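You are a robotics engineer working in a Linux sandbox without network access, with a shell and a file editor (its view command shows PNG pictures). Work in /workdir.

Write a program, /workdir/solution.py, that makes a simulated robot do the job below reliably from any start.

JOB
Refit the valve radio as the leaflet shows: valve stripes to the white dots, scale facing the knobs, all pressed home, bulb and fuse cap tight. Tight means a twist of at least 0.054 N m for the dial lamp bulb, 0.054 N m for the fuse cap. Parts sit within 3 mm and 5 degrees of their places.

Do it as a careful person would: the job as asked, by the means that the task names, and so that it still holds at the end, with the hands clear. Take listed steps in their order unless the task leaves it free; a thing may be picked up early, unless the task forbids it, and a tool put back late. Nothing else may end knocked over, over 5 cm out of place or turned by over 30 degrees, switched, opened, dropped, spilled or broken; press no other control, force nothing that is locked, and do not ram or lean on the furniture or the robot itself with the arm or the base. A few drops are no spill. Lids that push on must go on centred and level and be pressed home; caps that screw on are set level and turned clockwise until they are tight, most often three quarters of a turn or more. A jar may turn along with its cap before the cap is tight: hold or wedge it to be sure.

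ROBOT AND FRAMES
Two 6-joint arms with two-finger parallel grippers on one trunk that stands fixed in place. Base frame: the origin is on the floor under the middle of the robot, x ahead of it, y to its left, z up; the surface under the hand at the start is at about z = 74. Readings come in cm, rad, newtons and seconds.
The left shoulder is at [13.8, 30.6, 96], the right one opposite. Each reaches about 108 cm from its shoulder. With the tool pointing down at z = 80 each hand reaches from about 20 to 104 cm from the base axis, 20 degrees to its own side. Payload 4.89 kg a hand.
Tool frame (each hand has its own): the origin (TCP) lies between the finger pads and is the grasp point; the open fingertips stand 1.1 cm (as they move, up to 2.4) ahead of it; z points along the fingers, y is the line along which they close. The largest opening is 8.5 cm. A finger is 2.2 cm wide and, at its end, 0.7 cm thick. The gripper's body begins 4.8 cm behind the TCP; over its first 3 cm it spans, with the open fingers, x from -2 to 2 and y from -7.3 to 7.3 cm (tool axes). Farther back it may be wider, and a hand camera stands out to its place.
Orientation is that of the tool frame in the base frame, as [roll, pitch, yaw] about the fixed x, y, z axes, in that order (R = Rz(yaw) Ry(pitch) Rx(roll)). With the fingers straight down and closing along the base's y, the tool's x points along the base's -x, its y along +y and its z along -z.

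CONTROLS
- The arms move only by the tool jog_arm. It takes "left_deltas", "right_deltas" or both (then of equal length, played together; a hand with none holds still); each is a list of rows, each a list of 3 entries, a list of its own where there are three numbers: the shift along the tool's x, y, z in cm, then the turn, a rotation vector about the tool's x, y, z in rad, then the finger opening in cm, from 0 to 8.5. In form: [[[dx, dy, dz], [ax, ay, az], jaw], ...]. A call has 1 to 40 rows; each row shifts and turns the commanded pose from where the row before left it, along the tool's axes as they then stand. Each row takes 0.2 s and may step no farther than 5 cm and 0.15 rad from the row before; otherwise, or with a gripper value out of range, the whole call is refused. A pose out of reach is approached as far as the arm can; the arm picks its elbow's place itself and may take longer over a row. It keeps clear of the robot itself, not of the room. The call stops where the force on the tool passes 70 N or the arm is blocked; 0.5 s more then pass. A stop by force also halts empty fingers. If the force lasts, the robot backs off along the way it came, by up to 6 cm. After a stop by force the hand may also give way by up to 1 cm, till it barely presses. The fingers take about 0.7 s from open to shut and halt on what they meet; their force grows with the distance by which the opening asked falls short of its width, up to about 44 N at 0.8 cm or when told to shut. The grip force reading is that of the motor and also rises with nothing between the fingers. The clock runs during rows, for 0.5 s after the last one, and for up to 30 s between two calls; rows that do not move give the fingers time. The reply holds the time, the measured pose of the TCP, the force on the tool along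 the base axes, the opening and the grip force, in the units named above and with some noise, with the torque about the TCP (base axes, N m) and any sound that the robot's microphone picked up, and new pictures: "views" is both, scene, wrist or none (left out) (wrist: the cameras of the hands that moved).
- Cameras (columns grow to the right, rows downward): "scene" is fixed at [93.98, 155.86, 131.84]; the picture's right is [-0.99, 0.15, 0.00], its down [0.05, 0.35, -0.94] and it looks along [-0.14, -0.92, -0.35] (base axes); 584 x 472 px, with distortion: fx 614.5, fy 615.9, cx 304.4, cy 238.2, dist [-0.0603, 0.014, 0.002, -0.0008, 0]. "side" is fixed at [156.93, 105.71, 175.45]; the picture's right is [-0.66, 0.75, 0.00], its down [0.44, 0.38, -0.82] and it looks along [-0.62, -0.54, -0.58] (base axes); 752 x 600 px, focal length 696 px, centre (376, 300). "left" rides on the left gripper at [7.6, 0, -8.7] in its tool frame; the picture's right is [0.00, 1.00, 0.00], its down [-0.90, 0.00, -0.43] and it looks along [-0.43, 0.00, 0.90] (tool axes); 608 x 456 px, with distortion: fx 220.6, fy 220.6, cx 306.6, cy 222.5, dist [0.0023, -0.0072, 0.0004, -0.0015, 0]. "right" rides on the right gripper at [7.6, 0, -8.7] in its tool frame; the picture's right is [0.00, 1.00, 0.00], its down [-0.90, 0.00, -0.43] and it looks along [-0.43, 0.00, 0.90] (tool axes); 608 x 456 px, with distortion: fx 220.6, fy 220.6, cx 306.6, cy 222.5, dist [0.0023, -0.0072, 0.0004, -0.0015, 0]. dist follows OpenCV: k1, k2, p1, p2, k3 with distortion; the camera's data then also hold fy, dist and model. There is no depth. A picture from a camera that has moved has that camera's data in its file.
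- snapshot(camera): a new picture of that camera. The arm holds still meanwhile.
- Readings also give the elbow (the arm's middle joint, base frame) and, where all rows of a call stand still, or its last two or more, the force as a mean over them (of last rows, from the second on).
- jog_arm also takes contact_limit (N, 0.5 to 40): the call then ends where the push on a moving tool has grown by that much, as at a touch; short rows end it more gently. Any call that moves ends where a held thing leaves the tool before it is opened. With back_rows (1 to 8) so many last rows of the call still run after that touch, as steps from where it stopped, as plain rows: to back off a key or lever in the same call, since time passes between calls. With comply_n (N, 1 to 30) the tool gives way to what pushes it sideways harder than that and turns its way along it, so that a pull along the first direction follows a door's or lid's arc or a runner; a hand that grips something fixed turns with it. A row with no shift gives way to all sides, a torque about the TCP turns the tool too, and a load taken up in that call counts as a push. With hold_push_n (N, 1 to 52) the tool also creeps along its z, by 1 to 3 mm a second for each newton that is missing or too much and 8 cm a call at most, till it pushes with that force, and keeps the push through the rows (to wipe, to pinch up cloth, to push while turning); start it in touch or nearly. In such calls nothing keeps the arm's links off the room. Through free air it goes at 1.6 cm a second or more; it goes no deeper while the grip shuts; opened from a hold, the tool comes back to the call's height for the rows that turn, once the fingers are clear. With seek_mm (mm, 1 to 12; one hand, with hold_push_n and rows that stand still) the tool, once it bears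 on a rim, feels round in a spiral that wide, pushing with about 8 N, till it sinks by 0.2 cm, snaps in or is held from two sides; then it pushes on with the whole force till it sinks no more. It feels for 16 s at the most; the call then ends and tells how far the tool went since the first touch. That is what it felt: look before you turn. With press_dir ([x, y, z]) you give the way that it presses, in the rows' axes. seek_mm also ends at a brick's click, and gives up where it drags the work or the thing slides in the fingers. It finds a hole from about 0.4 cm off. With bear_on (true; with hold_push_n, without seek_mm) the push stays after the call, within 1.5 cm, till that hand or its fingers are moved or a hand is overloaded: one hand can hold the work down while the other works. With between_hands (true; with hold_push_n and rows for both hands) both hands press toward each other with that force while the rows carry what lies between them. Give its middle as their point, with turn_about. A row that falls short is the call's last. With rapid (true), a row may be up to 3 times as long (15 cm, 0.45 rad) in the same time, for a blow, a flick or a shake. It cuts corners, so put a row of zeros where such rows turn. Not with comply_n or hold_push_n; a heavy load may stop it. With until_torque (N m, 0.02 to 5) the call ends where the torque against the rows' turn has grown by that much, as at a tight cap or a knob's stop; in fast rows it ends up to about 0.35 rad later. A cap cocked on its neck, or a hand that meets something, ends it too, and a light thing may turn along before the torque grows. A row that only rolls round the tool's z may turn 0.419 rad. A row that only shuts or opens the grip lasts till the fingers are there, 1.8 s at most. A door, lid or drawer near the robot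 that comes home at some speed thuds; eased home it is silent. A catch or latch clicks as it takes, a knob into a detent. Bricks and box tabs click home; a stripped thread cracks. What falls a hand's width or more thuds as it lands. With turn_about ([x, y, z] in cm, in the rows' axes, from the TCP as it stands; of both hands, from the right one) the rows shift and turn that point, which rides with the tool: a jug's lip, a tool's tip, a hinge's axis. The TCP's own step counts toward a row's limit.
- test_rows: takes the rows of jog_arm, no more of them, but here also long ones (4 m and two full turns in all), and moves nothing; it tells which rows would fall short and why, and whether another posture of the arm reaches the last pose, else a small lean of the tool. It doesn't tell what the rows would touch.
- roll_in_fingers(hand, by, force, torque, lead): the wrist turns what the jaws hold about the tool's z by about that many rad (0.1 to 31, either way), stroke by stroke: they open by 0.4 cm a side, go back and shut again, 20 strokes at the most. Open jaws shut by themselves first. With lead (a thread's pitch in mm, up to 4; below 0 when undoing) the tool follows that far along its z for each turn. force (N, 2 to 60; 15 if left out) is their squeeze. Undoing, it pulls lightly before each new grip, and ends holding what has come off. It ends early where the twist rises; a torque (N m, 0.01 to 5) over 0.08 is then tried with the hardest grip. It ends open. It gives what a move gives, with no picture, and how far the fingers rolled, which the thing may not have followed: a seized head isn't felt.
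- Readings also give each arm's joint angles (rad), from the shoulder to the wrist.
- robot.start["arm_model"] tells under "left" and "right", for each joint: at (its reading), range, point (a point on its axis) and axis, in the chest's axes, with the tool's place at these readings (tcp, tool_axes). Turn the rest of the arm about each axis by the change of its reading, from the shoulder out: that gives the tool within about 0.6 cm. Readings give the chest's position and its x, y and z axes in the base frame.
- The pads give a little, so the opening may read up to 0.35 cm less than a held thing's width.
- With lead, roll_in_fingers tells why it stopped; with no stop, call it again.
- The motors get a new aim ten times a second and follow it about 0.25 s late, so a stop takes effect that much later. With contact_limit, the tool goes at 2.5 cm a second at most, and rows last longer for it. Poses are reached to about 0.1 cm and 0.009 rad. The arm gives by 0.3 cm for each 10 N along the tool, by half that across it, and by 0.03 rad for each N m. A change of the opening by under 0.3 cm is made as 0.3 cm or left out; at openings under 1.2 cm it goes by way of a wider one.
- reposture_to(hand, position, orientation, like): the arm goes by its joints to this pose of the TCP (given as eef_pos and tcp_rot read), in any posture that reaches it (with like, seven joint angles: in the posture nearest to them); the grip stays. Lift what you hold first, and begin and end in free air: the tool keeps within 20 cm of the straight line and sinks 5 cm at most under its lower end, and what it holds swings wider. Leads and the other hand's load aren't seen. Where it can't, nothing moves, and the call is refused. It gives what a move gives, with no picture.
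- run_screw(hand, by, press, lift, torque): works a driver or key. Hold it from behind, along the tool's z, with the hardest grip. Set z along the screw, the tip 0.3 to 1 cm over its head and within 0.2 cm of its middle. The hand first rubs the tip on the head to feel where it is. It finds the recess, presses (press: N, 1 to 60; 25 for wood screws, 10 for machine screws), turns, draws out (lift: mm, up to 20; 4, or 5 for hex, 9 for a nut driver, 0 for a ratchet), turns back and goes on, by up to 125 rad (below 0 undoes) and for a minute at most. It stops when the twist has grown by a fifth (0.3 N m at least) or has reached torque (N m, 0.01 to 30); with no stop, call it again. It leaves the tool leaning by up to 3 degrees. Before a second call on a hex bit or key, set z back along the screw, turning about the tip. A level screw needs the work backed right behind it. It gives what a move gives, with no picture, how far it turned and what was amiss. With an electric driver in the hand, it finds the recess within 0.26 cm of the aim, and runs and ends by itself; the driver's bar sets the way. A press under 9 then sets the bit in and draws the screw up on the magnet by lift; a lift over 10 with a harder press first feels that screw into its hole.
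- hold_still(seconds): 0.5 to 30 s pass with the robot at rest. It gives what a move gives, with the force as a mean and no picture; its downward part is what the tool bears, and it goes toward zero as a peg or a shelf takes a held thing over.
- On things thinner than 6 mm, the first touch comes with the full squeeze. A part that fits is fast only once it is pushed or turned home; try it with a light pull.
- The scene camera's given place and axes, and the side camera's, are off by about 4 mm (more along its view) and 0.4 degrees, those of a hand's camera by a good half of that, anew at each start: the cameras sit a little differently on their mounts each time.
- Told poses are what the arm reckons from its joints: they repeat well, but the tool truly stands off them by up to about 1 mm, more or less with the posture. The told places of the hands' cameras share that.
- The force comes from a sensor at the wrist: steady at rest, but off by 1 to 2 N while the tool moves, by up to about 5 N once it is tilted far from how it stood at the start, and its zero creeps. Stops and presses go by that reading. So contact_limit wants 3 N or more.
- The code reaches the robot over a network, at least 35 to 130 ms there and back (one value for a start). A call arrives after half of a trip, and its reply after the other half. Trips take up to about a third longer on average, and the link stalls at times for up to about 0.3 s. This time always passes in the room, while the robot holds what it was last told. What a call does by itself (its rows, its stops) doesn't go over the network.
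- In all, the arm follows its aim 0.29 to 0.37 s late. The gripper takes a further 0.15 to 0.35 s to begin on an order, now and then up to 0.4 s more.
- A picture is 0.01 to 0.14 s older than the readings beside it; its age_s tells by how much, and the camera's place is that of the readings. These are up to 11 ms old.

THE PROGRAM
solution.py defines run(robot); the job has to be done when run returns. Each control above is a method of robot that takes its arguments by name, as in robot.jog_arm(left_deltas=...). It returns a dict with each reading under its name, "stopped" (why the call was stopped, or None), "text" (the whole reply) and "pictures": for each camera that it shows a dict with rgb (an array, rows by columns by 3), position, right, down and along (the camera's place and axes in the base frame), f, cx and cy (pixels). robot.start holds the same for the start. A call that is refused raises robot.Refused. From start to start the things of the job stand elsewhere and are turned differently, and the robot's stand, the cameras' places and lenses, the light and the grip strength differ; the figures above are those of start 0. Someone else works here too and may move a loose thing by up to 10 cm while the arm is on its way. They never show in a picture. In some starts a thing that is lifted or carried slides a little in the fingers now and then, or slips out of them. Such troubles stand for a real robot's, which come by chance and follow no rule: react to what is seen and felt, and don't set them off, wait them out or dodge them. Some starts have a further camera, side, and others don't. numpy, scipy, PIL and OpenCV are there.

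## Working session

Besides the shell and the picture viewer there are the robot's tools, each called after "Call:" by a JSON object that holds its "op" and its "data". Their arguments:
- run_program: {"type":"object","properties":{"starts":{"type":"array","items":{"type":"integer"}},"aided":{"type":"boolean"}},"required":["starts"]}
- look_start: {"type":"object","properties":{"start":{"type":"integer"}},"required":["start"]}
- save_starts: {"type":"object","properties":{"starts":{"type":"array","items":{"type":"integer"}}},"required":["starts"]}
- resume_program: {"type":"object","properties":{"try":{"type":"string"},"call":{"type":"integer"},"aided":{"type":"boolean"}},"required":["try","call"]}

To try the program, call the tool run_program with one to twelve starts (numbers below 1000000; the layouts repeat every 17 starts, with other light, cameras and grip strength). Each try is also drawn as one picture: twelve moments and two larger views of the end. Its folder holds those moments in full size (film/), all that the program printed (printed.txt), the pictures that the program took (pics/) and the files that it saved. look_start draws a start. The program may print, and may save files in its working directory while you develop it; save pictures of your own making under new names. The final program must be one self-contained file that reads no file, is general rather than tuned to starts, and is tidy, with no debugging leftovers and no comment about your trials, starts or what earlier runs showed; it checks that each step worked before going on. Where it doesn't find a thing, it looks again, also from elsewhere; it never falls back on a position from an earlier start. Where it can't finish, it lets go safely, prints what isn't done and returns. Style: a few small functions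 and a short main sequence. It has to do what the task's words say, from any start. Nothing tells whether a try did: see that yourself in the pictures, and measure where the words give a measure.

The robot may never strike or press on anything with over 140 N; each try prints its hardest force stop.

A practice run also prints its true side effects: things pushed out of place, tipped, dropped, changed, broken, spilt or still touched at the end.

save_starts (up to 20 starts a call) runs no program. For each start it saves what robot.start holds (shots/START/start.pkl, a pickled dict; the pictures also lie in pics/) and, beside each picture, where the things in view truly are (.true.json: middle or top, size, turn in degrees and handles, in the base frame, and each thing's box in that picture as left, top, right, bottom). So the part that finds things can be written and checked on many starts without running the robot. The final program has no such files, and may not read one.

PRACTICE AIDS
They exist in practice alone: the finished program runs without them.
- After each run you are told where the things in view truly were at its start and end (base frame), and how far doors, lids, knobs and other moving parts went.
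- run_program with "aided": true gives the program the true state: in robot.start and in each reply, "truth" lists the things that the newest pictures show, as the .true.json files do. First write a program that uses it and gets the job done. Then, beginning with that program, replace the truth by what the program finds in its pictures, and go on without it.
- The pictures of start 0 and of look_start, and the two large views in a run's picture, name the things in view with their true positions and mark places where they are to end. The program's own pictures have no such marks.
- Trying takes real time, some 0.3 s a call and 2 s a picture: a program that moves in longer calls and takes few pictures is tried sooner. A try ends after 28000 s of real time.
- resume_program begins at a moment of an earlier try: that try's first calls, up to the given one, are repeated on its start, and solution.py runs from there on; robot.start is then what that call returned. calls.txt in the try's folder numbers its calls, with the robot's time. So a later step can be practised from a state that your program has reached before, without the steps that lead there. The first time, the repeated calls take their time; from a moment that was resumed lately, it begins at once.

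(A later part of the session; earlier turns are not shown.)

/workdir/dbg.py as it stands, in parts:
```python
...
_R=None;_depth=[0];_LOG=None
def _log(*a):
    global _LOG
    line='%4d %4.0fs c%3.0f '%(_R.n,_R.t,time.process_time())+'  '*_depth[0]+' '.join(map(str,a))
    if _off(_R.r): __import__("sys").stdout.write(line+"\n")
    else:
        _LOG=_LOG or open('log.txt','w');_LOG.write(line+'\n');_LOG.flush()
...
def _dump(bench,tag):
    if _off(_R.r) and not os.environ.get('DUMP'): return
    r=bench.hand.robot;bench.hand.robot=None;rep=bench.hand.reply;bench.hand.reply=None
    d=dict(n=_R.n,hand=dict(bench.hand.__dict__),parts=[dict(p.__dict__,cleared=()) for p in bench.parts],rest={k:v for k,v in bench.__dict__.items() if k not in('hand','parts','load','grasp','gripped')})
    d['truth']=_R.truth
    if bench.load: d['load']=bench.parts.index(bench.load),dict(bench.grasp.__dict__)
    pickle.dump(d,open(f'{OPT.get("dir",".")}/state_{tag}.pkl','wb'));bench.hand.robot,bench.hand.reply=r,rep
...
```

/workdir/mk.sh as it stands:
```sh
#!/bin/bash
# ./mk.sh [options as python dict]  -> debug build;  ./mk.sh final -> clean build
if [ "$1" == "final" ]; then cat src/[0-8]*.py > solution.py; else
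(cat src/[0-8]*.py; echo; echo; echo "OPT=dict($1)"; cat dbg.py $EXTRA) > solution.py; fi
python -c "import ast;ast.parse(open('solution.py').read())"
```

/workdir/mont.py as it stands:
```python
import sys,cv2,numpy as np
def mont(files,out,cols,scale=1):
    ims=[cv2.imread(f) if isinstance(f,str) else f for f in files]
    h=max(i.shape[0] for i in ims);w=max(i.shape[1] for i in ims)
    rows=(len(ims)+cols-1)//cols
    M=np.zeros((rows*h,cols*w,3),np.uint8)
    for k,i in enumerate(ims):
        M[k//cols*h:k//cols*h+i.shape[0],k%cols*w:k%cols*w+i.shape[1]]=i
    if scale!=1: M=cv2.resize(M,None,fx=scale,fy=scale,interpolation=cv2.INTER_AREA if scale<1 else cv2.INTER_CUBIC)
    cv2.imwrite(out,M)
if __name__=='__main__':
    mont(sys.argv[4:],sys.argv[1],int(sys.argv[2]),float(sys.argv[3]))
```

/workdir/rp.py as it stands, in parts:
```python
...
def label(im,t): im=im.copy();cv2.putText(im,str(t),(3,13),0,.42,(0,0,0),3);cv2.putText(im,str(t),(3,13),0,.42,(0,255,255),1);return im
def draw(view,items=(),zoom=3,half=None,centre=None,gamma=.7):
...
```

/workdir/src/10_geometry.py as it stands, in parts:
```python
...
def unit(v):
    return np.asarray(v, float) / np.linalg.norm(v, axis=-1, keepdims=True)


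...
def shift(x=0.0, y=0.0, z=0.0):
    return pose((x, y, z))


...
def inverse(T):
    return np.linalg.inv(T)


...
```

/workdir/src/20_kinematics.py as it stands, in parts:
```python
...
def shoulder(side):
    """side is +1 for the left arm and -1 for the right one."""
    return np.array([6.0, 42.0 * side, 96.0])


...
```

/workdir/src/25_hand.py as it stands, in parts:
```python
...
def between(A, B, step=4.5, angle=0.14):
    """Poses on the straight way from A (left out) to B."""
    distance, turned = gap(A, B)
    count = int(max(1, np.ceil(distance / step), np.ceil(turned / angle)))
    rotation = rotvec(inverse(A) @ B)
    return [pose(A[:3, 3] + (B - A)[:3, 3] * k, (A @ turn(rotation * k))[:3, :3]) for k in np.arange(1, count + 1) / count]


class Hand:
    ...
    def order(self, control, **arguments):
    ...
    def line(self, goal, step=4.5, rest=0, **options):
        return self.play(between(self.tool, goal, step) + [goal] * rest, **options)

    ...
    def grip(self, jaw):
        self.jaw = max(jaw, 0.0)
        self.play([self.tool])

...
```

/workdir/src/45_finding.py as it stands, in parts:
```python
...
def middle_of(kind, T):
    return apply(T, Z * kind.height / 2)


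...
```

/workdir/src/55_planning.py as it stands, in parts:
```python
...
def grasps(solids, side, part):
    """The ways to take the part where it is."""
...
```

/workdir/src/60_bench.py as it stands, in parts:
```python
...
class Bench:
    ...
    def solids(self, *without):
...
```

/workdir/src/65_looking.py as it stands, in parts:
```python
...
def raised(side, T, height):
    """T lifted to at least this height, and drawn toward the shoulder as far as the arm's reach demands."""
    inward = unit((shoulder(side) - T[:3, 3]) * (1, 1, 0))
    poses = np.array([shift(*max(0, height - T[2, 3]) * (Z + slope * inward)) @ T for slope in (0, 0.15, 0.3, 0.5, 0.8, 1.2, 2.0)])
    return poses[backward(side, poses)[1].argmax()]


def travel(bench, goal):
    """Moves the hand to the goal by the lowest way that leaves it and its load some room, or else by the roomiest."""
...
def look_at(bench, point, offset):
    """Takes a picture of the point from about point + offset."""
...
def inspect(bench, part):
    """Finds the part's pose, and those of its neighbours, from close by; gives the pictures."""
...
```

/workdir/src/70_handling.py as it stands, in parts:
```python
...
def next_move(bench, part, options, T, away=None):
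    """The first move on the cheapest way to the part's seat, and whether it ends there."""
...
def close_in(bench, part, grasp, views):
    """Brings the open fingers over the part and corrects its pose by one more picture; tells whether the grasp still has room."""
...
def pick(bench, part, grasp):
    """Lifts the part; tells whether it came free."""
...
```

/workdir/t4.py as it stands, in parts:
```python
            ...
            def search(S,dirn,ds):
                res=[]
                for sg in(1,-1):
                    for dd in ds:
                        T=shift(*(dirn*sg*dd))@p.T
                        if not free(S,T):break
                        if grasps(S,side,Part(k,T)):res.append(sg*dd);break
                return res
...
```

```bash
cd /workdir; cp -r src bak/src_033pre; cat > x_drop.py <<'EOF'

def _drop_on_way(bench,goal,rng):
    hand=bench.hand;play=Hand.play
    def cut(self,poses,**k):
        poses=[T for A,B in zip([self.tool]+poses,poses) for T in between(A,B,4.9,.148)]
        n=int(rng.uniform(.1,.9)*len(poses));poses=(poses+poses[-1:]*4)[:n+4][:40]
        rows=self.rows(poses)
        for r in rows[-4:]: r[2]=bench.grasp.width+1.0
        self.jaw=bench.grasp.width+1.0
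        self.order('jog_arm',**{self.name+'_deltas':rows});return True
    Hand.play=cut
    try: travel(bench,goal)
    finally: Hand.play=play
def _collect(bench):
    rng=np.random.default_rng(int(os.getcwd().split('start')[-1]));hand=bench.hand
    for i in (0,11,12,16,17,15,13,18,1):
        part=bench.parts[i]
        try:
            if part.T is None: continue
            views=inspect(bench,part)
            move,to_seat=next_move(bench,part,grasps(bench.solids(part),hand.side,part),part.T)
            if not move or not close_in(bench,part,move,views) or not pick(bench,part,move): continue
            _drop_on_way(bench,shift(z=part.free+1.7)@move.goal@bench.grasp.hold,rng)
            at=middle_of(part.kind,hand.tool@inverse(bench.grasp.hold));bench.load=None
            hand.order('hold_still',seconds=2)
            hand.line(shift(z=max(0,92-hand.tool[2,3]))@hand.tool)
            part.fitted=True
            _log('DROP',i,part.name,at.round(2).tolist());m=at*(1,1,0)+Z*76
            for k in range(2):
                across=np.cross(Z,unit((m-shoulder(hand.side))*(1,1,0)));n=_R.n
                for side in(-5.5,5.5): look_at(bench,m,20*Z+side*across)
                _log('LOOKS',i,n,_R.n,m.round(2).tolist())
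                key={'fuse':'mains','fuse cap':'#','screening can':'screening'}.get(part.name,part.name)
                c=[t for t in hand.robot.last.get('truth',[]) if key in t['name'] and 'centre' in t]
                if not c: break
                t=min(c,key=lambda t:np.linalg.norm((at-t['centre'])[:2]));_log('TRUTH',i,t['centre'],t.get('yaw'),t.get('tilt'))
                if np.linalg.norm((m-t['centre'])[:2])<3: break
                m=np.array(t['centre'],float)
            _dump(bench,'d%d'%i)
        except Trouble as e:
            _log('skip',i,e)
            if bench.load: hand.grip(bench.grasp.width+1);bench.load=None
    hand.line(raised(hand.side,hand.tool,100))
EOF
EXTRA=x_drop.py ./mk.sh "only=[],collect=1,until=1100"
```

```text
(no output)
```

Call:
{"op": "run_program", "data": {"starts": [34,35,36,37,38,42,43,45,46,47,48,49], "aided": true}}

```text
start 34: the program ran to its end; ended at 169 s after 84 calls; force stops 0; side effects: none; picture: runs/033_start34/film.png
truly, at the start (base frame, cm): radio chassis middle [76.9, 24.9, 78.8], turned -135.0 degrees; mains fuse middle [48.6, 8.9, 76.4], turned -129.0 degrees; tuning scale middle [48.6, 1.0, 81.2], turned 141.0 degrees; rectifier valve middle [106.0, 39.9, 75.5], turned -136.0 degrees; output valve middle [71.3, 51.6, 75.5], turned 35.0 degrees; detector valve middle [61.1, 39.4, 75.4], turned 161.0 degrees; amplifier valve middle [109.9, 31.8, 75.4], turned 77.0 degrees; mixer valve middle [83.6, 45.5, 75.4], turned -130.0 degrees; square coil can middle [104.2, 56.1, 75.5], turned 137.0 degrees; square coil can middle [73.5, 57.3, 75.5], turned 85.0 degrees; smoothing capacitor middle [95.5, 65.3, 75.5], turned 46.0 degrees; voltage plug middle [83.8, 65.4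, 75.0], turned -153.0 degrees; telescopic aerial middle [106.3, 47.6, 80.1], turned -45.0 degrees; round screening can middle [64.7, 2.6, 79.5], turned -129.0 degrees; round screening can middle [60.8, -2.2, 79.5], turned -129.0 degrees; control knob middle [59.9, 6.2, 77.1], turned -129.0 degrees
truly, at the end (base frame, cm): radio chassis middle [76.9, 24.9, 78.8], turned -135.0 degrees; mains fuse middle [48.6, 8.9, 76.4], turned -129.0 degrees; tuning scale middle [48.6, 1.0, 81.2], turned 141.0 degrees; rectifier valve middle [106.0, 39.9, 75.5], turned -136.0 degrees; output valve middle [71.3, 51.6, 75.5], turned 35.0 degrees; detector valve middle [61.1, 39.4, 75.4], turned 161.0 degrees; amplifier valve middle [109.9, 31.8, 75.4], turned 77.0 degrees; mixer valve middle [83.6, 45.5, 75.4], turned -130.0 degrees; square coil can middle [104.2, 56.1, 75.5], turned 137.0 degrees; square coil can middle [73.5, 57.3, 75.5], turned 85.0 degrees; smoothing capacitor middle [95.5, 65.3, 75.5], turned 46.0 degrees; voltage plug middle [83.8, 65.4, 75.0], turned -153.0 degrees; telescopic aerial middle [106.3, 47.5, 80.1], turned -44.0 degrees; round screening can middle [64.7, 2.6, 79.5], turned -129.0 degrees; round screening can middle [60.8, -2.2, 79.5], turned -129.0 degrees; control knob middle [59.9, 6.2, 77.1], turned -129.0 degrees
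failed []
~~~^^^^^^^^^^
  File "solution.py", line 1245, in track
    part.T = T @ inverse(self.frames[name]) @ part.T
             ~~~~~~~~~~~~~~~~~~~~~~~~~~~~~~~^~~~~~~~
ValueError: matmul: Input operand 1 does not have enough dimensions (has 0, gufunc core with signature (n?,k),(k,m?)->(n?,m?) requires 1)

calls 84 time 169.2 cpu 58

start 35: the program ran to its end; ended at 352 s after 185 calls; force stops 0; side effects: none; picture: runs/033_start35/film.png
truly, at the start (base frame, cm): radio chassis middle [73.4, 28.5, 78.8], turned -135.0 degrees; mains fuse middle [47.1, 11.7, 76.4], turned -151.0 degrees; tuning scale middle [44.2, 4.4, 81.2], turned 119.0 degrees; rectifier valve middle [108.3, 49.3, 75.5], turned 77.0 degrees; output valve middle [74.0, 51.8, 75.5], turned -99.0 degrees; detector valve middle [74.3, 62.4, 77.6], turned 167.0 degrees; amplifier valve middle [101.1, 38.0, 75.4], turned -45.0 degrees; mixer valve middle [104.4, 45.6, 77.6], turned -106.0 degrees; square coil can middle [102.1, 58.7, 75.5], turned 131.0 degrees; square coil can middle [57.2, 33.0, 75.5], turned -163.0 degrees; smoothing capacitor middle [70.7, 58.4, 75.5], turned -106.0 degrees; voltage plug middle [67.5, 48.6, 75.0], turned 126.0 degrees; telescopic aerial middle [102.7, 51.1, 80.1], turned -45.0 degrees; round screening can middle [59.7, -0.1, 79.5], turned -151.0 degrees; round screening can middle [54.3, -3.1, 79.5], turned -151.0 degrees; control knob middle [56.6, 5.0, 77.1], turned -151.0 degrees
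truly, at the end (base frame, cm): radio chassis middle [73.4, 28.5, 78.8], turned -135.0 degrees; mains fuse middle [47.1, 11.7, 76.4], turned -151.0 degrees; tuning scale middle [44.2, 4.4, 81.2], turned 119.0 degrees; rectifier valve middle [108.3, 49.3, 75.5], turned 77.0 degrees; output valve middle [74.0, 51.8, 75.5], turned -99.0 degrees; detector valve middle [74.3, 62.4, 77.6], turned 167.0 degrees; amplifier valve middle [102.9, 37.7, 75.4], turned -10.0 degrees; mixer valve middle [104.4, 45.6, 77.6], turned -106.0 degrees; square coil can middle [102.1, 58.7, 75.5], turned 131.0 degrees; square coil can middle [57.2, 33.0, 75.5], turned -163.0 degrees; smoothing capacitor middle [70.7, 58.4, 75.5], turned -106.0 degrees; voltage plug middle [67.5, 48.6, 75.0], turned 126.0 degrees; telescopic aerial middle [98.6, 35.5, 74.8], turned 163.0 degrees; round screening can middle [67.9, 24.8, 82.1], turned -140.0 degrees; round screening can middle [61.4, 12.3, 77.3], turned -150.0 degrees; control knob middle [57.8, 7.6, 77.1], turned -147.0 degrees
failed []
~~~^^^^^^^^^^
  File "solution.py", line 1245, in track
    part.T = T @ inverse(self.frames[name]) @ part.T
             ~~~~~~~~~~~~~~~~~~~~~~~~~~~~~~~^~~~~~~~
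ValueError: matmul: Input operand 1 does not have enough dimensions (has 0, gufunc core with signature (n?,k),(k,m?)->(n?,m?) requires 1)

calls 185 time 351.6 cpu 69

start 36: the program ran to its end; ended at 528 s after 283 calls; force stops 0; side effects: none; picture: runs/033_start36/film.png
truly, at the start (base frame, cm): radio chassis middle [73.4, 28.5, 78.8], turned -135.0 degrees; mains fuse middle [40.5, 15.7, 76.4], turned -140.0 degrees; tuning scale middle [38.9, 7.9, 81.2], turned 130.0 degrees; rectifier valve middle [98.3, 46.7, 79.6], turned -45.0 degrees; output valve middle [68.8, 56.1, 75.5], turned -23.0 degrees; detector valve middle [72.5, 50.3, 75.4], turned 98.0 degrees; amplifier valve middle [88.8, 71.7, 75.4], turned -156.0 degrees; mixer valve middle [95.2, 36.7, 75.4], turned 144.0 degrees; square coil can middle [92.1, 61.7, 78.5], turned -45.0 degrees; square coil can middle [77.9, 67.6, 75.5], turned 109.0 degrees; smoothing capacitor middle [108.1, 46.1, 75.5], turned -3.0 degrees; voltage plug middle [69.7, 44.3, 75.0], turned -61.0 degrees; telescopic aerial middle [102.7, 51.1, 80.1], turned -45.0 degrees; round screening can middle [55.0, 6.3, 79.5], turned -140.0 degrees; round screening can middle [50.2, 2.3, 79.5], turned -140.0 degrees; control knob middle [51.0, 10.8, 77.1], turned -140.0 degrees
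truly, at the end (base frame, cm): radio chassis middle [73.4, 28.5, 78.8], turned -135.0 degrees; mains fuse middle [64.6, 27.2, 80.2], turned -124.0 degrees; tuning scale middle [51.1, 3.6, 77.4], turned 141.0 degrees; rectifier valve middle [98.3, 46.7, 79.6], turned -45.0 degrees; output valve middle [68.8, 56.1, 75.5], turned -23.0 degrees; detector valve middle [72.5, 50.3, 75.4], turned 98.0 degrees; amplifier valve middle [88.8, 71.7, 75.4], turned -156.0 degrees; mixer valve middle [95.2, 36.7, 75.4], turned 144.0 degrees; square coil can middle [92.1, 61.7, 78.5], turned -45.0 degrees; square coil can middle [77.9, 67.6, 75.5], turned 109.0 degrees; smoothing capacitor middle [108.1, 46.1, 75.5], turned -3.0 degrees; voltage plug middle [69.7, 44.3, 75.0], turned -61.0 degrees; telescopic aerial middle [93.9, 55.6, 77.2], turned 110.0 degrees; round screening can middle [67.9, 24.8, 82.1], turned -129.0 degrees; round screening can middle [57.8, 11.7, 77.3], turned -125.0 degrees; control knob middle [61.6, 26.4, 79.5], turned -124.0 degrees
failed []
calls 283 time 528.1 cpu 67

start 37: the program ran to its end; ended at 169 s after 85 calls; force stops 0; side effects: none; picture: runs/033_start37/film.png
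truly, at the start (base frame, cm): radio chassis middle [76.9, 32.0, 78.8], turned -135.0 degrees; mains fuse middle [48.7, 20.8, 76.4], turned -139.0 degrees; tuning scale middle [47.3, 13.0, 81.2], turned 131.0 degrees; rectifier valve middle [100.8, 38.8, 75.5], turned 158.0 degrees; output valve middle [76.8, 54.6, 75.5], turned 45.0 degrees; detector valve middle [82.8, 73.2, 75.4], turned 100.0 degrees; amplifier valve middle [65.4, 54.9, 75.4], turned 56.0 degrees; mixer valve middle [69.1, 46.2, 75.4], turned 26.0 degrees; square coil can middle [96.1, 66.3, 78.5], turned -46.0 degrees; square coil can middle [107.2, 47.2, 75.5], turned 46.0 degrees; smoothing capacitor middle [70.0, 57.6, 75.5], turned 14.0 degrees; voltage plug middle [78.3, 67.4, 75.0], turned 25.0 degrees; telescopic aerial middle [106.5, 55.5, 80.1], turned -46.0 degrees; round screening can middle [63.4, 11.7, 79.5], turned -139.0 degrees; round screening can middle [58.7, 7.6, 79.5], turned -139.0 degrees; control knob middle [59.3, 16.1, 77.1], turned -139.0 degrees
truly, at the end (base frame, cm): radio chassis middle [76.9, 32.0, 78.8], turned -135.0 degrees; mains fuse middle [48.7, 20.8, 76.4], turned -139.0 degrees; tuning scale middle [47.3, 13.0, 81.2], turned 131.0 degrees; rectifier valve middle [100.8, 38.4, 75.4], turned -102.0 degrees; output valve middle [76.8, 54.6, 75.5], turned 45.0 degrees; detector valve middle [82.8, 73.2, 75.4], turned 100.0 degrees; amplifier valve middle [65.4, 54.9, 75.4], turned 56.0 degrees; mixer valve middle [69.1, 46.2, 75.4], turned 26.0 degrees; square coil can middle [96.1, 66.3, 78.5], turned -46.0 degrees; square coil can middle [107.2, 47.2, 75.5], turned 46.0 degrees; smoothing capacitor middle [70.0, 57.6, 75.5], turned 14.0 degrees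; voltage plug middle [78.3, 67.4, 75.0], turned 25.0 degrees; telescopic aerial middle [101.1, 37.2, 77.0], turned 43.0 degrees; round screening can middle [63.4, 11.7, 79.5], turned -139.0 degrees; round screening can middle [58.7, 7.6, 79.5], turned -139.0 degrees; control knob middle [59.3, 16.1, 77.1], turned -139.0 degrees
failed []
~~~^^^^^^^^^^
  File "solution.py", line 1245, in track
    part.T = T @ inverse(self.frames[name]) @ part.T
             ~~~~~~~~~~~~~~~~~~~~~~~~~~~~~~~^~~~~~~~
ValueError: matmul: Input operand 1 does not have enough dimensions (has 0, gufunc core with signature (n?,k),(k,m?)->(n?,m?) requires 1)

calls 85 time 168.5 cpu 58

start 38: the program ran to its end; ended at 173 s after 84 calls; force stops 0; side effects: none; picture: runs/033_start38/film.png
truly, at the start (base frame, cm): radio chassis middle [73.7, 29.3, 78.8], turned 38.0 degrees; mains fuse middle [42.6, 14.9, 76.4], turned -131.0 degrees; tuning scale middle [42.4, 6.9, 81.2], turned 139.0 degrees; rectifier valve middle [104.3, 42.8, 75.5], turned -165.0 degrees; output valve middle [90.3, 70.5, 75.5], turned 136.0 degrees; detector valve middle [88.5, 47.5, 78.7], turned -45.0 degrees; amplifier valve middle [69.1, 56.8, 75.4], turned 104.0 degrees; mixer valve middle [107.3, 48.1, 75.4], turned 117.0 degrees; square coil can middle [97.4, 37.8, 75.5], turned -129.0 degrees; square coil can middle [62.4, 47.4, 75.5], turned 12.0 degrees; smoothing capacitor middle [72.9, 46.1, 75.6], turned 103.0 degrees; voltage plug middle [74.3, 63.8, 75.4], turned 21.0 degrees; telescopic aerial middle [102.7, 51.1, 80.1], turned -45.0 degrees; round screening can middle [58.5, 8.1, 79.5], turned -131.0 degrees; round screening can middle [54.5, 3.4, 79.5], turned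 -131.0 degrees; control knob middle [53.8, 11.9, 77.1], turned -131.0 degrees
truly, at the end (base frame, cm): radio chassis middle [73.7, 29.3, 78.8], turned 38.0 degrees; tuning scale middle [42.4, 6.9, 81.2], turned 139.0 degrees; rectifier valve middle [104.3, 42.8, 75.5], turned -165.0 degrees; output valve middle [90.3, 70.5, 75.5], turned 136.0 degrees; detector valve middle [88.5, 47.5, 78.7], turned -45.0 degrees; amplifier valve middle [69.1, 56.8, 75.4], turned 104.0 degrees; mixer valve middle [107.3, 48.1, 75.4], turned 117.0 degrees; square coil can middle [97.4, 37.8, 75.5], turned -129.0 degrees; square coil can middle [62.4, 47.4, 75.5], turned 12.0 degrees; smoothing capacitor middle [72.9, 46.1, 75.6], turned 103.0 degrees; voltage plug middle [74.3, 63.8, 75.4], turned 21.0 degrees; telescopic aerial middle [76.7, 34.2, 79.4], turned -41.0 degrees; round screening can middle [58.5, 8.1, 79.5], turned -131.0 degrees; round screening can middle [54.5, 3.4, 79.5], turned -131.0 degrees; control knob middle [53.8, 11.9, 77.1], turned -131.0 degrees; control knob middle [50.3, 7.7, 77.1], turned -131.0 degrees
failed []
~~~^^^^^^^^^^
  File "solution.py", line 1245, in track
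    part.T = T @ inverse(self.frames[name]) @ part.T
             ~~~~~~~~~~~~~~~~~~~~~~~~~~~~~~~^~~~~~~~
ValueError: matmul: Input operand 1 does not have enough dimensions (has 0, gufunc core with signature (n?,k),(k,m?)->(n?,m?) requires 1)

calls 84 time 172.6 cpu 55

start 42: the program ran to its end; ended at 520 s after 270 calls; force stops 0; side effects: none; picture: runs/033_start42/film.png
truly, at the start (base frame, cm): radio chassis middle [73.4, 28.5, 78.8], turned -135.0 degrees; mains fuse middle [45.3, 11.6, 76.4], turned -149.0 degrees; tuning scale middle [42.6, 4.1, 81.2], turned 121.0 degrees; rectifier valve middle [74.6, 64.1, 75.5], turned -138.0 degrees; output valve middle [67.7, 47.7, 75.5], turned 72.0 degrees; detector valve middle [88.5, 47.5, 78.7], turned -45.0 degrees; amplifier valve middle [108.2, 44.8, 75.4], turned 63.0 degrees; mixer valve middle [102.3, 58.0, 75.4], turned 49.0 degrees; square coil can middle [73.0, 53.7, 75.5], turned -170.0 degrees; square coil can middle [97.4, 32.2, 75.5], turned 55.0 degrees; smoothing capacitor middle [101.4, 36.6, 75.5], turned -18.0 degrees; voltage plug middle [66.1, 53.0, 75.0], turned 109.0 degrees; telescopic aerial middle [102.7, 51.1, 80.1], turned -45.0 degrees; round screening can middle [58.3, 0.2, 79.5], turned -149.0 degrees; round screening can middle [53.0, -3.0, 79.5], turned -149.0 degrees; control knob middle [55.1, 5.3, 77.1], turned -149.0 degrees
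truly, at the end (base frame, cm): radio chassis middle [73.4, 28.5, 78.8], turned -135.0 degrees; mains fuse middle [73.6, 36.2, 78.9], turned 160.0 degrees; tuning scale middle [52.2, 8.5, 76.8], turned 139.0 degrees; rectifier valve middle [74.6, 64.1, 75.5], turned -138.0 degrees; output valve middle [67.7, 47.7, 75.5], turned 72.0 degrees; detector valve middle [88.5, 47.5, 78.7], turned -45.0 degrees; amplifier valve middle [108.2, 44.8, 75.4], turned 63.0 degrees; mixer valve middle [102.3, 58.0, 75.4], turned 49.0 degrees; square coil can middle [73.0, 53.7, 75.5], turned -170.0 degrees; square coil can middle [97.4, 32.2, 75.5], turned 55.0 degrees; smoothing capacitor middle [101.4, 36.6, 75.5], turned -18.0 degrees; voltage plug middle [66.1, 53.0, 75.0], turned 109.0 degrees; telescopic aerial middle [96.4, 38.6, 74.8], turned -43.0 degrees; round screening can middle [73.2, 25.8, 80.6], turned -90.0 degrees; round screening can middle [61.2, 10.9, 77.3], turned -147.0 degrees; control knob middle [56.1, 11.8, 75.5], turned 112.0 degrees
failed []
calls 270 time 519.5 cpu 71

start 43: the program ran to its end; ended at 518 s after 273 calls; force stops 0; side effects: none; picture: runs/033_start43/film.png
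truly, at the start (base frame, cm): radio chassis middle [69.9, -32.9, 78.8], turned 94.0 degrees; mains fuse middle [40.8, -24.5, 76.4], turned -176.0 degrees; tuning scale middle [35.0, -30.0, 81.2], turned 94.0 degrees; rectifier valve middle [102.5, -41.5, 79.6], turned -90.0 degrees; output valve middle [110.6, -48.4, 75.5], turned -25.0 degrees; detector valve middle [85.5, -41.4, 75.4], turned -122.0 degrees; amplifier valve middle [102.8, -34.3, 78.7], turned 57.0 degrees; mixer valve middle [102.0, -53.7, 75.4], turned 101.0 degrees; square coil can middle [91.5, -12.3, 75.5], turned -35.0 degrees; square coil can middle [87.7, -49.6, 75.5], turned -106.0 degrees; smoothing capacitor middle [91.1, -42.8, 75.5], turned -117.0 degrees; voltage plug middle [89.5, -23.9, 75.0], turned 22.0 degrees; telescopic aerial middle [108.8, -41.5, 80.1], turned -90.0 degrees; round screening can middle [47.2, -40.6, 79.5], turned -176.0 degrees; round screening can middle [41.0, -41.1, 79.5], turned -176.0 degrees; control knob middle [46.5, -34.6, 77.1], turned -176.0 degrees
truly, at the end (base frame, cm): radio chassis middle [69.9, -32.9, 78.8], turned 94.0 degrees; mains fuse middle [73.6, -40.5, 78.9], turned -130.0 degrees; tuning scale middle [48.1, -29.5, 77.3], turned 79.0 degrees; rectifier valve middle [102.5, -41.5, 79.6], turned -90.0 degrees; output valve middle [110.6, -48.4, 75.5], turned -25.0 degrees; detector valve middle [85.5, -41.4, 75.4], turned -122.0 degrees; amplifier valve middle [102.8, -34.3, 78.7], turned 57.0 degrees; mixer valve middle [102.0, -53.7, 75.4], turned 101.0 degrees; square coil can middle [91.5, -12.3, 75.5], turned -35.0 degrees; square coil can middle [87.7, -49.6, 75.5], turned -106.0 degrees; smoothing capacitor middle [91.1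, -42.8, 75.5], turned -117.0 degrees; voltage plug middle [89.5, -23.9, 75.0], turned 22.0 degrees; telescopic aerial middle [70.2, -55.9, 74.8], turned 143.0 degrees; round screening can middle [53.8, -37.3, 76.0], turned 107.0 degrees; round screening can middle [42.6, -41.2, 79.5], turned -170.0 degrees; control knob middle [68.7, -30.3, 79.5], turned -173.0 degrees
failed []
calls 273 time 518.0 cpu 58

start 45: the program ran to its end; ended at 166 s after 86 calls; force stops 0; side effects: none; picture: runs/033_start45/film.png
truly, at the start (base frame, cm): radio chassis middle [70.5, 24.3, 78.8], turned -58.0 degrees; mains fuse middle [46.8, 11.5, 76.4], turned -132.0 degrees; tuning scale middle [46.4, 3.6, 81.2], turned 138.0 degrees; rectifier valve middle [111.0, 42.5, 75.5], turned -166.0 degrees; output valve middle [87.5, 37.0, 75.5], turned 22.0 degrees; detector valve middle [93.6, 33.7, 75.4], turned -98.0 degrees; amplifier valve middle [92.5, 68.4, 75.4], turned 43.0 degrees; mixer valve middle [103.8, 35.4, 75.4], turned 109.0 degrees; square coil can middle [104.8, 56.0, 75.5], turned 132.0 degrees; square coil can middle [97.1, 27.6, 75.5], turned 176.0 degrees; smoothing capacitor middle [83.6, 40.5, 75.5], turned 157.0 degrees; voltage plug middle [72.6, 50.3, 75.0], turned 117.0 degrees; telescopic aerial middle [106.3, 47.6, 80.1], turned -45.0 degrees; round screening can middle [62.6, 4.4, 79.5], turned -132.0 degrees; round screening can middle [58.5, -0.2, 79.5], turned -132.0 degrees; control knob middle [58.0, 8.3, 77.1], turned -132.0 degrees
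truly, at the end (base frame, cm): radio chassis middle [70.5, 24.3, 78.8], turned -58.0 degrees; mains fuse middle [46.8, 11.5, 76.4], turned -132.0 degrees; tuning scale middle [46.4, 3.6, 81.2], turned 138.0 degrees; rectifier valve middle [111.0, 42.5, 75.5], turned -166.0 degrees; output valve middle [87.8, 36.2, 75.5], turned -68.0 degrees; detector valve middle [93.6, 33.7, 75.4], turned -98.0 degrees; amplifier valve middle [92.5, 68.4, 75.4], turned 43.0 degrees; mixer valve middle [103.8, 35.4, 75.4], turned 109.0 degrees; square coil can middle [104.8, 56.0, 75.5], turned 132.0 degrees; square coil can middle [97.1, 27.6, 75.5], turned 176.0 degrees; smoothing capacitor middle [82.9, 38.9, 75.6], turned -112.0 degrees; voltage plug middle [72.6, 50.3, 75.0], turned 117.0 degrees; telescopic aerial middle [76.6, 48.5, 74.8], turned 127.0 degrees; round screening can middle [62.6, 4.4, 79.5], turned -132.0 degrees; round screening can middle [58.5, -0.2, 79.5], turned -132.0 degrees; control knob middle [58.0, 8.3, 77.1], turned -132.0 degrees
failed []
~~~^^^^^^^^^^
  File "solution.py", line 1245, in track
    part.T = T @ inverse(self.frames[name]) @ part.T
             ~~~~~~~~~~~~~~~~~~~~~~~~~~~~~~~^~~~~~~~
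ValueError: matmul: Input operand 1 does not have enough dimensions (has 0, gufunc core with signature (n?,k),(k,m?)->(n?,m?) requires 1)

calls 86 time 166.2 cpu 58

start 46: the program ran to its end; ended at 168 s after 80 calls; force stops 0; side effects: none; picture: runs/033_start46/film.png
truly, at the start (base frame, cm): radio chassis middle [73.4, 28.5, 78.8], turned -135.0 degrees; mains fuse middle [41.6, 16.6, 76.4], turned -132.0 degrees; tuning scale middle [41.2, 8.7, 81.2], turned 138.0 degrees; rectifier valve middle [102.2, 40.1, 75.5], turned -172.0 degrees; output valve middle [107.4, 53.1, 75.5], turned -45.0 degrees; detector valve middle [82.9, 52.8, 78.7], turned 164.0 degrees; amplifier valve middle [97.2, 34.7, 75.4], turned 26.0 degrees; mixer valve middle [72.3, 57.0, 75.4], turned -141.0 degrees; square coil can middle [73.3, 49.0, 75.5], turned 46.0 degrees; square coil can middle [76.7, 66.0, 75.5], turned -137.0 degrees; smoothing capacitor middle [87.7, 57.3, 78.6], turned -45.0 degrees; voltage plug middle [92.3, 61.6, 76.8], turned -72.0 degrees; telescopic aerial middle [102.7, 51.1, 80.1], turned -45.0 degrees; round screening can middle [57.4, 9.6, 79.5], turned -132.0 degrees; round screening can middle [53.2, 4.9, 79.5], turned -132.0 degrees; control knob middle [52.7, 13.4, 77.1], turned -132.0 degrees
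truly, at the end (base frame, cm): radio chassis middle [73.4, 28.5, 78.8], turned -135.0 degrees; mains fuse middle [41.6, 16.6, 76.4], turned -132.0 degrees; tuning scale middle [41.2, 8.7, 81.2], turned 138.0 degrees; rectifier valve middle [102.2, 40.1, 75.5], turned -172.0 degrees; output valve middle [107.4, 53.1, 75.5], turned -45.0 degrees; detector valve middle [82.9, 52.8, 78.7], turned 164.0 degrees; amplifier valve middle [97.2, 34.7, 75.4], turned 26.0 degrees; mixer valve middle [72.3, 57.0, 75.4], turned -141.0 degrees; square coil can middle [73.3, 49.0, 75.5], turned 46.0 degrees; square coil can middle [76.7, 66.0, 75.5], turned -137.0 degrees; smoothing capacitor middle [87.7, 57.3, 78.6], turned -45.0 degrees; voltage plug middle [92.3, 61.6, 76.8], turned -72.0 degrees; telescopic aerial middle [85.9, 29.4, 79.4], turned -59.0 degrees; round screening can middle [57.4, 9.6, 79.5], turned -132.0 degrees; round screening can middle [53.2, 4.9, 79.5], turned -132.0 degrees; control knob middle [52.7, 13.4, 77.1], turned -132.0 degrees
failed []
~~~^^^^^^^^^^
  File "solution.py", line 1245, in track
    part.T = T @ inverse(self.frames[name]) @ part.T
             ~~~~~~~~~~~~~~~~~~~~~~~~~~~~~~~^~~~~~~~
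ValueError: matmul: Input operand 1 does not have enough dimensions (has 0, gufunc core with signature (n?,k),(k,m?)->(n?,m?) requires 1)

calls 80 time 167.4 cpu 48

start 47: the program ran to its end; ended at 534 s after 283 calls; force stops 0; side effects: none; picture: runs/033_start47/film.png
truly, at the start (base frame, cm): radio chassis middle [73.4, 28.5, 78.8], turned -135.0 degrees; tuning scale middle [47.7, -1.2, 81.2], turned 143.0 degrees; rectifier valve middle [98.3, 46.7, 79.6], turned -45.0 degrees; output valve middle [78.0, 66.8, 75.5], turned 35.0 degrees; detector valve middle [106.5, 47.3, 75.4], turned -57.0 degrees; amplifier valve middle [101.8, 39.2, 75.4], turned -70.0 degrees; mixer valve middle [111.8, 48.8, 75.4], turned -44.0 degrees; square coil can middle [101.9, 59.6, 75.5], turned -40.0 degrees; square coil can middle [72.1, 57.0, 75.5], turned -45.0 degrees; smoothing capacitor middle [67.0, 46.3, 75.5], turned 30.0 degrees; voltage plug middle [70.0, 52.8, 75.0], turned 160.0 degrees; telescopic aerial middle [102.7, 51.1, 80.1], turned -45.0 degrees; round screening can middle [63.7, 0.9, 79.5], turned -127.0 degrees; round screening can middle [60.0, -4.1, 79.5], turned -127.0 degrees; control knob middle [58.8, 4.4, 77.1], turned -127.0 degrees; control knob middle [55.5, 0.0, 77.1], turned -127.0 degrees
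truly, at the end (base frame, cm): radio chassis middle [73.4, 28.5, 78.8], turned -135.0 degrees; mains fuse middle [61.0, 16.9, 78.9], turned -40.0 degrees; tuning scale middle [64.9, 3.6, 78.1], turned -160.0 degrees; rectifier valve middle [98.3, 46.7, 79.6], turned -45.0 degrees; output valve middle [78.0, 66.8, 75.5], turned 35.0 degrees; detector valve middle [106.5, 47.3, 75.4], turned -57.0 degrees; amplifier valve middle [101.8, 39.2, 75.4], turned -70.0 degrees; mixer valve middle [111.8, 48.8, 75.4], turned -44.0 degrees; square coil can middle [101.9, 59.6, 75.5], turned -40.0 degrees; square coil can middle [72.1, 57.0, 75.5], turned -45.0 degrees; smoothing capacitor middle [67.0, 46.3, 75.5], turned 30.0 degrees; voltage plug middle [70.0, 52.8, 75.0], turned 160.0 degrees; telescopic aerial middle [97.6, 32.2, 74.8], turned 164.0 degrees; round screening can middle [67.1, 13.9, 81.9], turned -99.0 degrees; round screening can middle [68.8, 21.3, 80.6], turned -92.0 degrees; control knob middle [62.9, 29.7, 80.0], turned -98.0 degrees
failed []
calls 283 time 534.2 cpu 67

start 48: the program ran to its end; ended at 496 s after 266 calls; force stops 0; side effects: none; picture: runs/033_start48/film.png
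truly, at the start (base frame, cm): radio chassis middle [73.4, 28.5, 78.8], turned -135.0 degrees; mains fuse middle [40.4, 15.7, 76.4], turned -135.0 degrees; tuning scale middle [39.6, 7.7, 81.2], turned 135.0 degrees; rectifier valve middle [100.6, 39.8, 75.5], turned 33.0 degrees; output valve middle [102.0, 58.0, 75.5], turned 136.0 degrees; detector valve middle [74.2, 54.3, 75.4], turned -174.0 degrees; amplifier valve middle [81.5, 48.5, 75.4], turned 54.0 degrees; mixer valve middle [106.5, 45.7, 75.4], turned 111.0 degrees; square coil can middle [66.1, 52.4, 75.5], turned -64.0 degrees; square coil can middle [72.0, 47.1, 75.5], turned -134.0 degrees; smoothing capacitor middle [63.6, 46.6, 75.5], turned 84.0 degrees; voltage plug middle [96.0, 31.5, 75.0], turned 179.0 degrees; telescopic aerial middle [102.7, 51.1, 80.1], turned -45.0 degrees; round screening can middle [55.7, 7.8, 79.5], turned -135.0 degrees; round screening can middle [51.4, 3.3, 79.5], turned -135.0 degrees; control knob middle [51.3, 11.8, 77.1], turned -135.0 degrees
truly, at the end (base frame, cm): radio chassis middle [73.4, 28.5, 78.8], turned -135.0 degrees; mains fuse middle [76.0, 41.5, 78.9], turned 157.0 degrees; tuning scale middle [59.9, 13.1, 79.4], turned 169.0 degrees; rectifier valve middle [102.7, 36.6, 75.5], turned -57.0 degrees; output valve middle [102.0, 58.0, 75.5], turned 136.0 degrees; detector valve middle [74.2, 54.3, 75.4], turned -174.0 degrees; amplifier valve middle [81.5, 48.5, 75.4], turned 54.0 degrees; mixer valve middle [106.5, 45.7, 75.4], turned 111.0 degrees; square coil can middle [66.1, 52.4, 75.5], turned -64.0 degrees; square coil can middle [72.0, 47.1, 75.5], turned -134.0 degrees; smoothing capacitor middle [63.6, 46.6, 75.5], turned 84.0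 degrees; voltage plug middle [96.0, 31.5, 75.0], turned 179.0 degrees; telescopic aerial middle [98.9, 35.9, 77.2], turned 53.0 degrees; round screening can middle [55.7, 6.2, 79.5], turned -134.0 degrees; round screening can middle [58.4, 13.9, 76.0], turned -155.0 degrees; control knob middle [53.5, 19.0, 75.5], turned -29.0 degrees
failed []
calls 266 time 495.6 cpu 71

start 49: the program ran to its end; ended at 176 s after 85 calls; force stops 0; side effects: none; picture: runs/033_start49/film.png
truly, at the start (base frame, cm): radio chassis middle [76.9, 24.9, 78.8], turned -135.0 degrees; mains fuse middle [50.1, 12.9, 76.4], turned -138.0 degrees; tuning scale middle [48.9, 5.0, 81.2], turned 132.0 degrees; rectifier valve middle [105.0, 26.5, 75.5], turned 155.0 degrees; output valve middle [70.8, 41.4, 75.5], turned -174.0 degrees; detector valve middle [73.9, 47.5, 75.4], turned -143.0 degrees; amplifier valve middle [95.1, 38.8, 78.7], turned -46.0 degrees; mixer valve middle [94.3, 48.6, 78.7], turned -46.0 degrees; square coil can middle [96.0, 62.9, 75.5], turned 126.0 degrees; square coil can middle [72.4, 56.8, 75.5], turned -7.0 degrees; smoothing capacitor middle [111.3, 40.5, 75.5], turned 41.0 degrees; voltage plug middle [63.9, 33.3, 75.0], turned 173.0 degrees; telescopic aerial middle [104.1, 47.6, 80.1], turned -46.0 degrees; round screening can middle [65.0, 4.1, 79.5], turned -138.0 degrees; round screening can middle [60.4, 0.0, 79.5], turned -138.0 degrees; control knob middle [60.9, 8.4, 77.1], turned -138.0 degrees
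truly, at the end (base frame, cm): radio chassis middle [76.9, 24.9, 78.8], turned -135.0 degrees; mains fuse middle [50.1, 12.9, 76.4], turned -138.0 degrees; tuning scale middle [48.9, 5.0, 81.2], turned 132.0 degrees; rectifier valve middle [105.1, 26.7, 75.5], turned 65.0 degrees; output valve middle [70.8, 41.4, 75.5], turned -174.0 degrees; detector valve middle [73.9, 47.5, 75.4], turned -143.0 degrees; amplifier valve middle [95.1, 38.8, 78.7], turned -46.0 degrees; mixer valve middle [94.3, 48.6, 78.7], turned -46.0 degrees; square coil can middle [96.0, 62.9, 75.5], turned 126.0 degrees; square coil can middle [72.4, 56.8, 75.5], turned -7.0 degrees; smoothing capacitor middle [111.3, 40.5, 75.5], turned 41.0 degrees; voltage plug middle [63.9, 33.3, 75.0], turned 173.0 degrees; telescopic aerial middle [101.3, 31.3, 74.8], turned -18.0 degrees; round screening can middle [65.0, 4.1, 79.5], turned -138.0 degrees; round screening can middle [60.4, 0.0, 79.5], turned -138.0 degrees; control knob middle [60.9, 8.4, 77.1], turned -138.0 degrees
failed []
~~~~~~~^^^^^^
  File "solution.py", line 1245, in track
    part.T = T @ inverse(self.frames[name]) @ part.T
             ~~~~~~~~~~~~~~~~~~~~~~~~~~~~~~~^~~~~~~~
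ValueError: matmul: Input operand 1 does not have enough dimensions (has 0, gufunc core with signature (n?,k),(k,m?)->(n?,m?) requires 1)

calls 85 time 175.9 cpu 57
```

```bash
cd /workdir; cat replay.py | sed -n 1,80p; cat > dp.py <<'EOF'
from rp import *
import re
def drops():
    out=[]
    for run in sorted(glob.glob('runs/033_start*')):
        cur=None
        for l in open(run+'/log.txt'):
            m=re.search(r'(DROP|LOOKS|TRUTH) (\d+) (.*)',l)
            if not m: continue
            k,i,r=m.group(1),int(m.group(2)),m.group(3)
            if k=='DROP': cur=dict(run=run,i=i,name=r.split(' [')[0],at=np.array(eval('['+r.split(' [')[1])),looks=[],truth=None);out.append(cur)
            if k=='LOOKS': a,b,c=r.split(' ',2);cur['looks'].append((int(a),int(b),np.array(eval(c))))
            if k=='TRUTH': c,y=r.split('] ');cur['truth']=np.array(eval(c+']'));cur['yaw'],cur['tilt']=map(eval,y.split())
    return out
if __name__=='__main__':
    for d in drops(): print(d['run'][-2:],d['i'],d['name'],d['at'],d['truth'],d.get('tilt'),None if d['truth'] is None else round(np.linalg.norm((d['at']-d['truth'])[:2]),1))
EOF
python dp.py | sort -k2 -n
```

```text
"""python replay.py runs/NNN_startS [state tag] : replays recorded replies through the current code"""
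import os,sys,pickle,glob,numpy as np,cv2
def load(run):
    out=[];f=open(run+'/log.pkl','rb')
    while 1:
        try: out.append(pickle.load(f))
        except Exception: return out
def full(d): return dict(d,pictures={k:dict(p,rgb=cv2.imdecode(np.frombuffer(p['rgb'],'u1'),1)) for k,p in d['pictures'].items()})
class Diverged(Exception): pass
class Replay:
    offline=1
    class Refused(Exception): pass
    def __init__(s,run,n=0):
        s.L=load(run);s.start=full(s.L[0][3]);s.i=1
        if n: s.i=[i for i,e in enumerate(s.L) if e[0]>n][0]
    def __getattr__(s,name):
        def call(**kw):
            if s.i>=len(s.L) or s.L[s.i][1]!=name: raise Diverged(f'{s.i} wanted {name}')
            s.i+=1;return full(s.L[s.i-1][3])
        return call
def env(opt={}):
    G={'OPT':opt,'__name__':'sol'}
    for f in sorted(glob.glob(os.environ.get('SRC','/workdir/src')+'/[0-8]*.py'))+['/workdir/dbg.py']: exec(compile(open(f).read(),f,'exec'),G)
    return G
def views(G,run,a=0,b=10**9,hand=None):
    "{call: View} for the snapshots of a run"
    out={};last={}
    class H: mount=np.eye(4);grey=np.float32([106,101,91])
    for n,name,kw,d in load(run):
        if 'left_eef_pos' in d: last=d
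        if a<=n<=b and name=='snapshot':
            for k,p in full(d)['pictures'].items():
                out[n]=G['View'](p,hand or H,G['pose'](last[k+'_eef_pos'],G['Rotation'].from_euler('xyz',last[k+'_tcp_rot']).as_matrix()),last[k+'_opening'])
    return out
def state(G,run,tag):
    R=G['_Rec'](Replay(run));G['_R']=R;return G['_restore'](R,f'{run}/state_{tag}.pkl')
if __name__=='__main__':
    run=sys.argv[1];opt=eval(open(run+'/opt.txt').read());opt['dir']=run;n=0
    if len(sys.argv)>2: opt['state']=f'{run}/state_{sys.argv[2]}.pkl';n=pickle.load(open(opt['state'],'rb'))['n']
    env(opt)['run'](Replay(run,n))
34 0 aerial [103.36  41.11  90.7 ] [106.3  47.5  80.1] 0 7.0
35 0 aerial [95.46 38.52 90.25] [98.6 35.5 74.8] 92 4.4
36 0 aerial [98.15 42.67 90.32] [93.9 55.6 77.2] 92 13.6
37 0 aerial [94.2  35.82 90.77] [101.1  37.2  77. ] 121 7.0
38 0 aerial [71.37 34.18 91.5 ] [76.7 34.2 79.4] 92 5.3
42 0 aerial [90.65 32.5  89.69] [96.4 38.6 74.8] 92 8.4
43 0 aerial [ 65.64 -49.42  90.7 ] [ 70.2 -55.9  74.8] 92 7.9
45 0 aerial [74.54 42.36 89.97] [76.6 48.5 74.8] 92 6.5
46 0 aerial [90.68 32.62 89.64] [85.9 29.4 79.4] 92 5.8
47 0 aerial [90.74 32.12 90.63] [97.6 32.2 74.8] 92 6.9
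48 0 aerial [95.54 38.39 90.38] [98.9 35.9 77.2] 82 4.2
49 0 aerial [94.13 28.85 89.89] [101.3  31.3  74.8] 92 7.6
36 1 scale [61.35 10.45 90.21] [51.1  3.6 77.4] 80 12.3
42 1 scale [59.27  7.35 89.32] [52.2  8.5 76.8] 85 7.2
43 1 scale [ 55.79 -30.31  90.36] [ 48.1 -29.5  77.3] 83 7.7
47 1 scale [76.08 16.41 89.82] [64.9  3.6 78.1] 90 17.0
48 1 scale [72.64 15.48 91.09] [59.9 13.1 79.4] 88 13.0
35 11 screening can [63.22 20.28 90.25] [61.4 12.3 77.3] 0 8.2
36 11 screening can [63.18 20.24 90.3 ] [57.8 11.6 77.3] 0 10.2
42 11 screening can [63.31 20.21 90.3 ] [60.4 10.1 77.3] 0 10.5
43 11 screening can [ 60.54 -33.02  88.85] [ 53.4 -35.9  76. ] 90 7.7
47 11 screening can [63.26 20.19 90.28] [68.8 21.3 80.6] 90 5.7
48 11 screening can [63.21 20.13 90.22] [58.3 12.8 77.2] 66 8.8
35 12 screening can [67.87 24.9  90.21] [67.9 24.8 82.1] 0 0.1
36 12 screening can [67.78 24.78 90.32] [67.9 24.8 82.1] 0 0.1
42 12 screening can [67.9  24.75 90.36] [67.9 24.7 82.1] 0 0.1
43 12 screening can [ 55.81 -38.11  89.36] [ 53.4 -35.9  76. ] 90 3.3
47 12 screening can [67.75 24.79 90.32] [68.8 21.3 80.6] 90 3.6
36 13 fuse [73.3  36.9  84.72] [64.6 27.2 80.2] 0 13.0
42 13 fuse [77.52 44.24 84.4 ] [73.6 36.2 78.9] 90 8.9
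43 13 fuse [ 79.01 -46.46  84.57] [ 73.6 -40.5  78.9] 90 8.0
47 13 fuse [67.33 22.64 83.75] [61.  16.9 78.9] 89 8.5
48 13 fuse [77.6 43.9 84.5] [76.  41.5 78.9] 90 2.9
36 15 fuse cap [74.89 41.03 85.7 ] None None None
42 15 fuse cap [77.56 44.14 85.33] None None None
43 15 fuse cap [ 66.9  -30.69  85.79] None None None
47 15 fuse cap [69.45 29.76 85.22] None None None
48 15 fuse cap [77.52 43.96 85.3 ] None None None
35 16 knob [67.57 34.28 83.24] [56.6  5.  77.1] 0 31.3
36 16 knob [65.41 30.86 83.43] [51.  10.8 77.1] 0 24.7
42 16 knob [67.5  34.44 83.45] [55.1  5.3 77.1] 0 31.7
43 16 knob [ 78.13 -32.52  83.3 ] [ 46.5 -34.6  77.1] 0 31.7
47 16 knob [63.97 22.41 83.13] [58.8  4.4 77.1] 0 18.7
48 16 knob [67.53 34.24 83.39] [51.3 11.8 77.1] 0 27.7
35 17 knob [61.56 19.13 83.27] [57.8  7.6 77.1] 0 12.1
36 17 knob [62.79 29.77 83.33] [61.6 26.4 79.5] 0 3.6
42 17 knob [60.97 19.02 83.3 ] [56.2 11.8 75.5] 90 8.7
43 17 knob [ 77.82 -26.01  83.33] [ 68.7 -30.3  79.5] 0 10.1
47 17 knob [63.08 29.6  83.28] [62.9 29.7 80. ] 0 0.2
48 17 knob [62.87 29.67 83.42] [53.1 18.5 75.5] 90 14.8
36 18 knob [58.24 25.12 83.42] [61.6 26.4 79.5] 0 3.6
42 18 knob [58.31 25.18 83.33] [55.2 19.3 74.9] 0 6.7
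47 18 knob [58.39 25.04 83.29] [62.9 29.7 80. ] 0 6.5
48 18 knob [58.23 25.03 83.34] [51.  27.5 74.9] 0 7.6
```

```bash
cd /workdir; cat > t.py <<'EOF'
from dp import *
D=[d for d in drops() if d['looks']]
ims=[]
for d in sorted(D,key=lambda d:d['i']):
    if d['i'] in (0,) and d['run'][-2:] not in('36','37','38','48','35'): continue
    if d['i']==12 and d['tilt']==0: continue
    a,b,m=d['looks'][0 if d['i']>14 else -1]
    V=replay.views(G,d['run'],a+1,b);v=list(V.values())[-1]
    ims.append(label(cv2.resize(draw(v,(),1,125,m),(250,250)),f"{d['run'][-2:]} {d['name']}"))
while len(ims)%7: ims.append(ims[0]*0)
cv2.imwrite('v/a.png',np.vstack([np.hstack(ims[k:k+7]) for k in range(0,len(ims),7)]))
EOF
python t.py 2>&1 | tail -5
```

```text
(no output)
```

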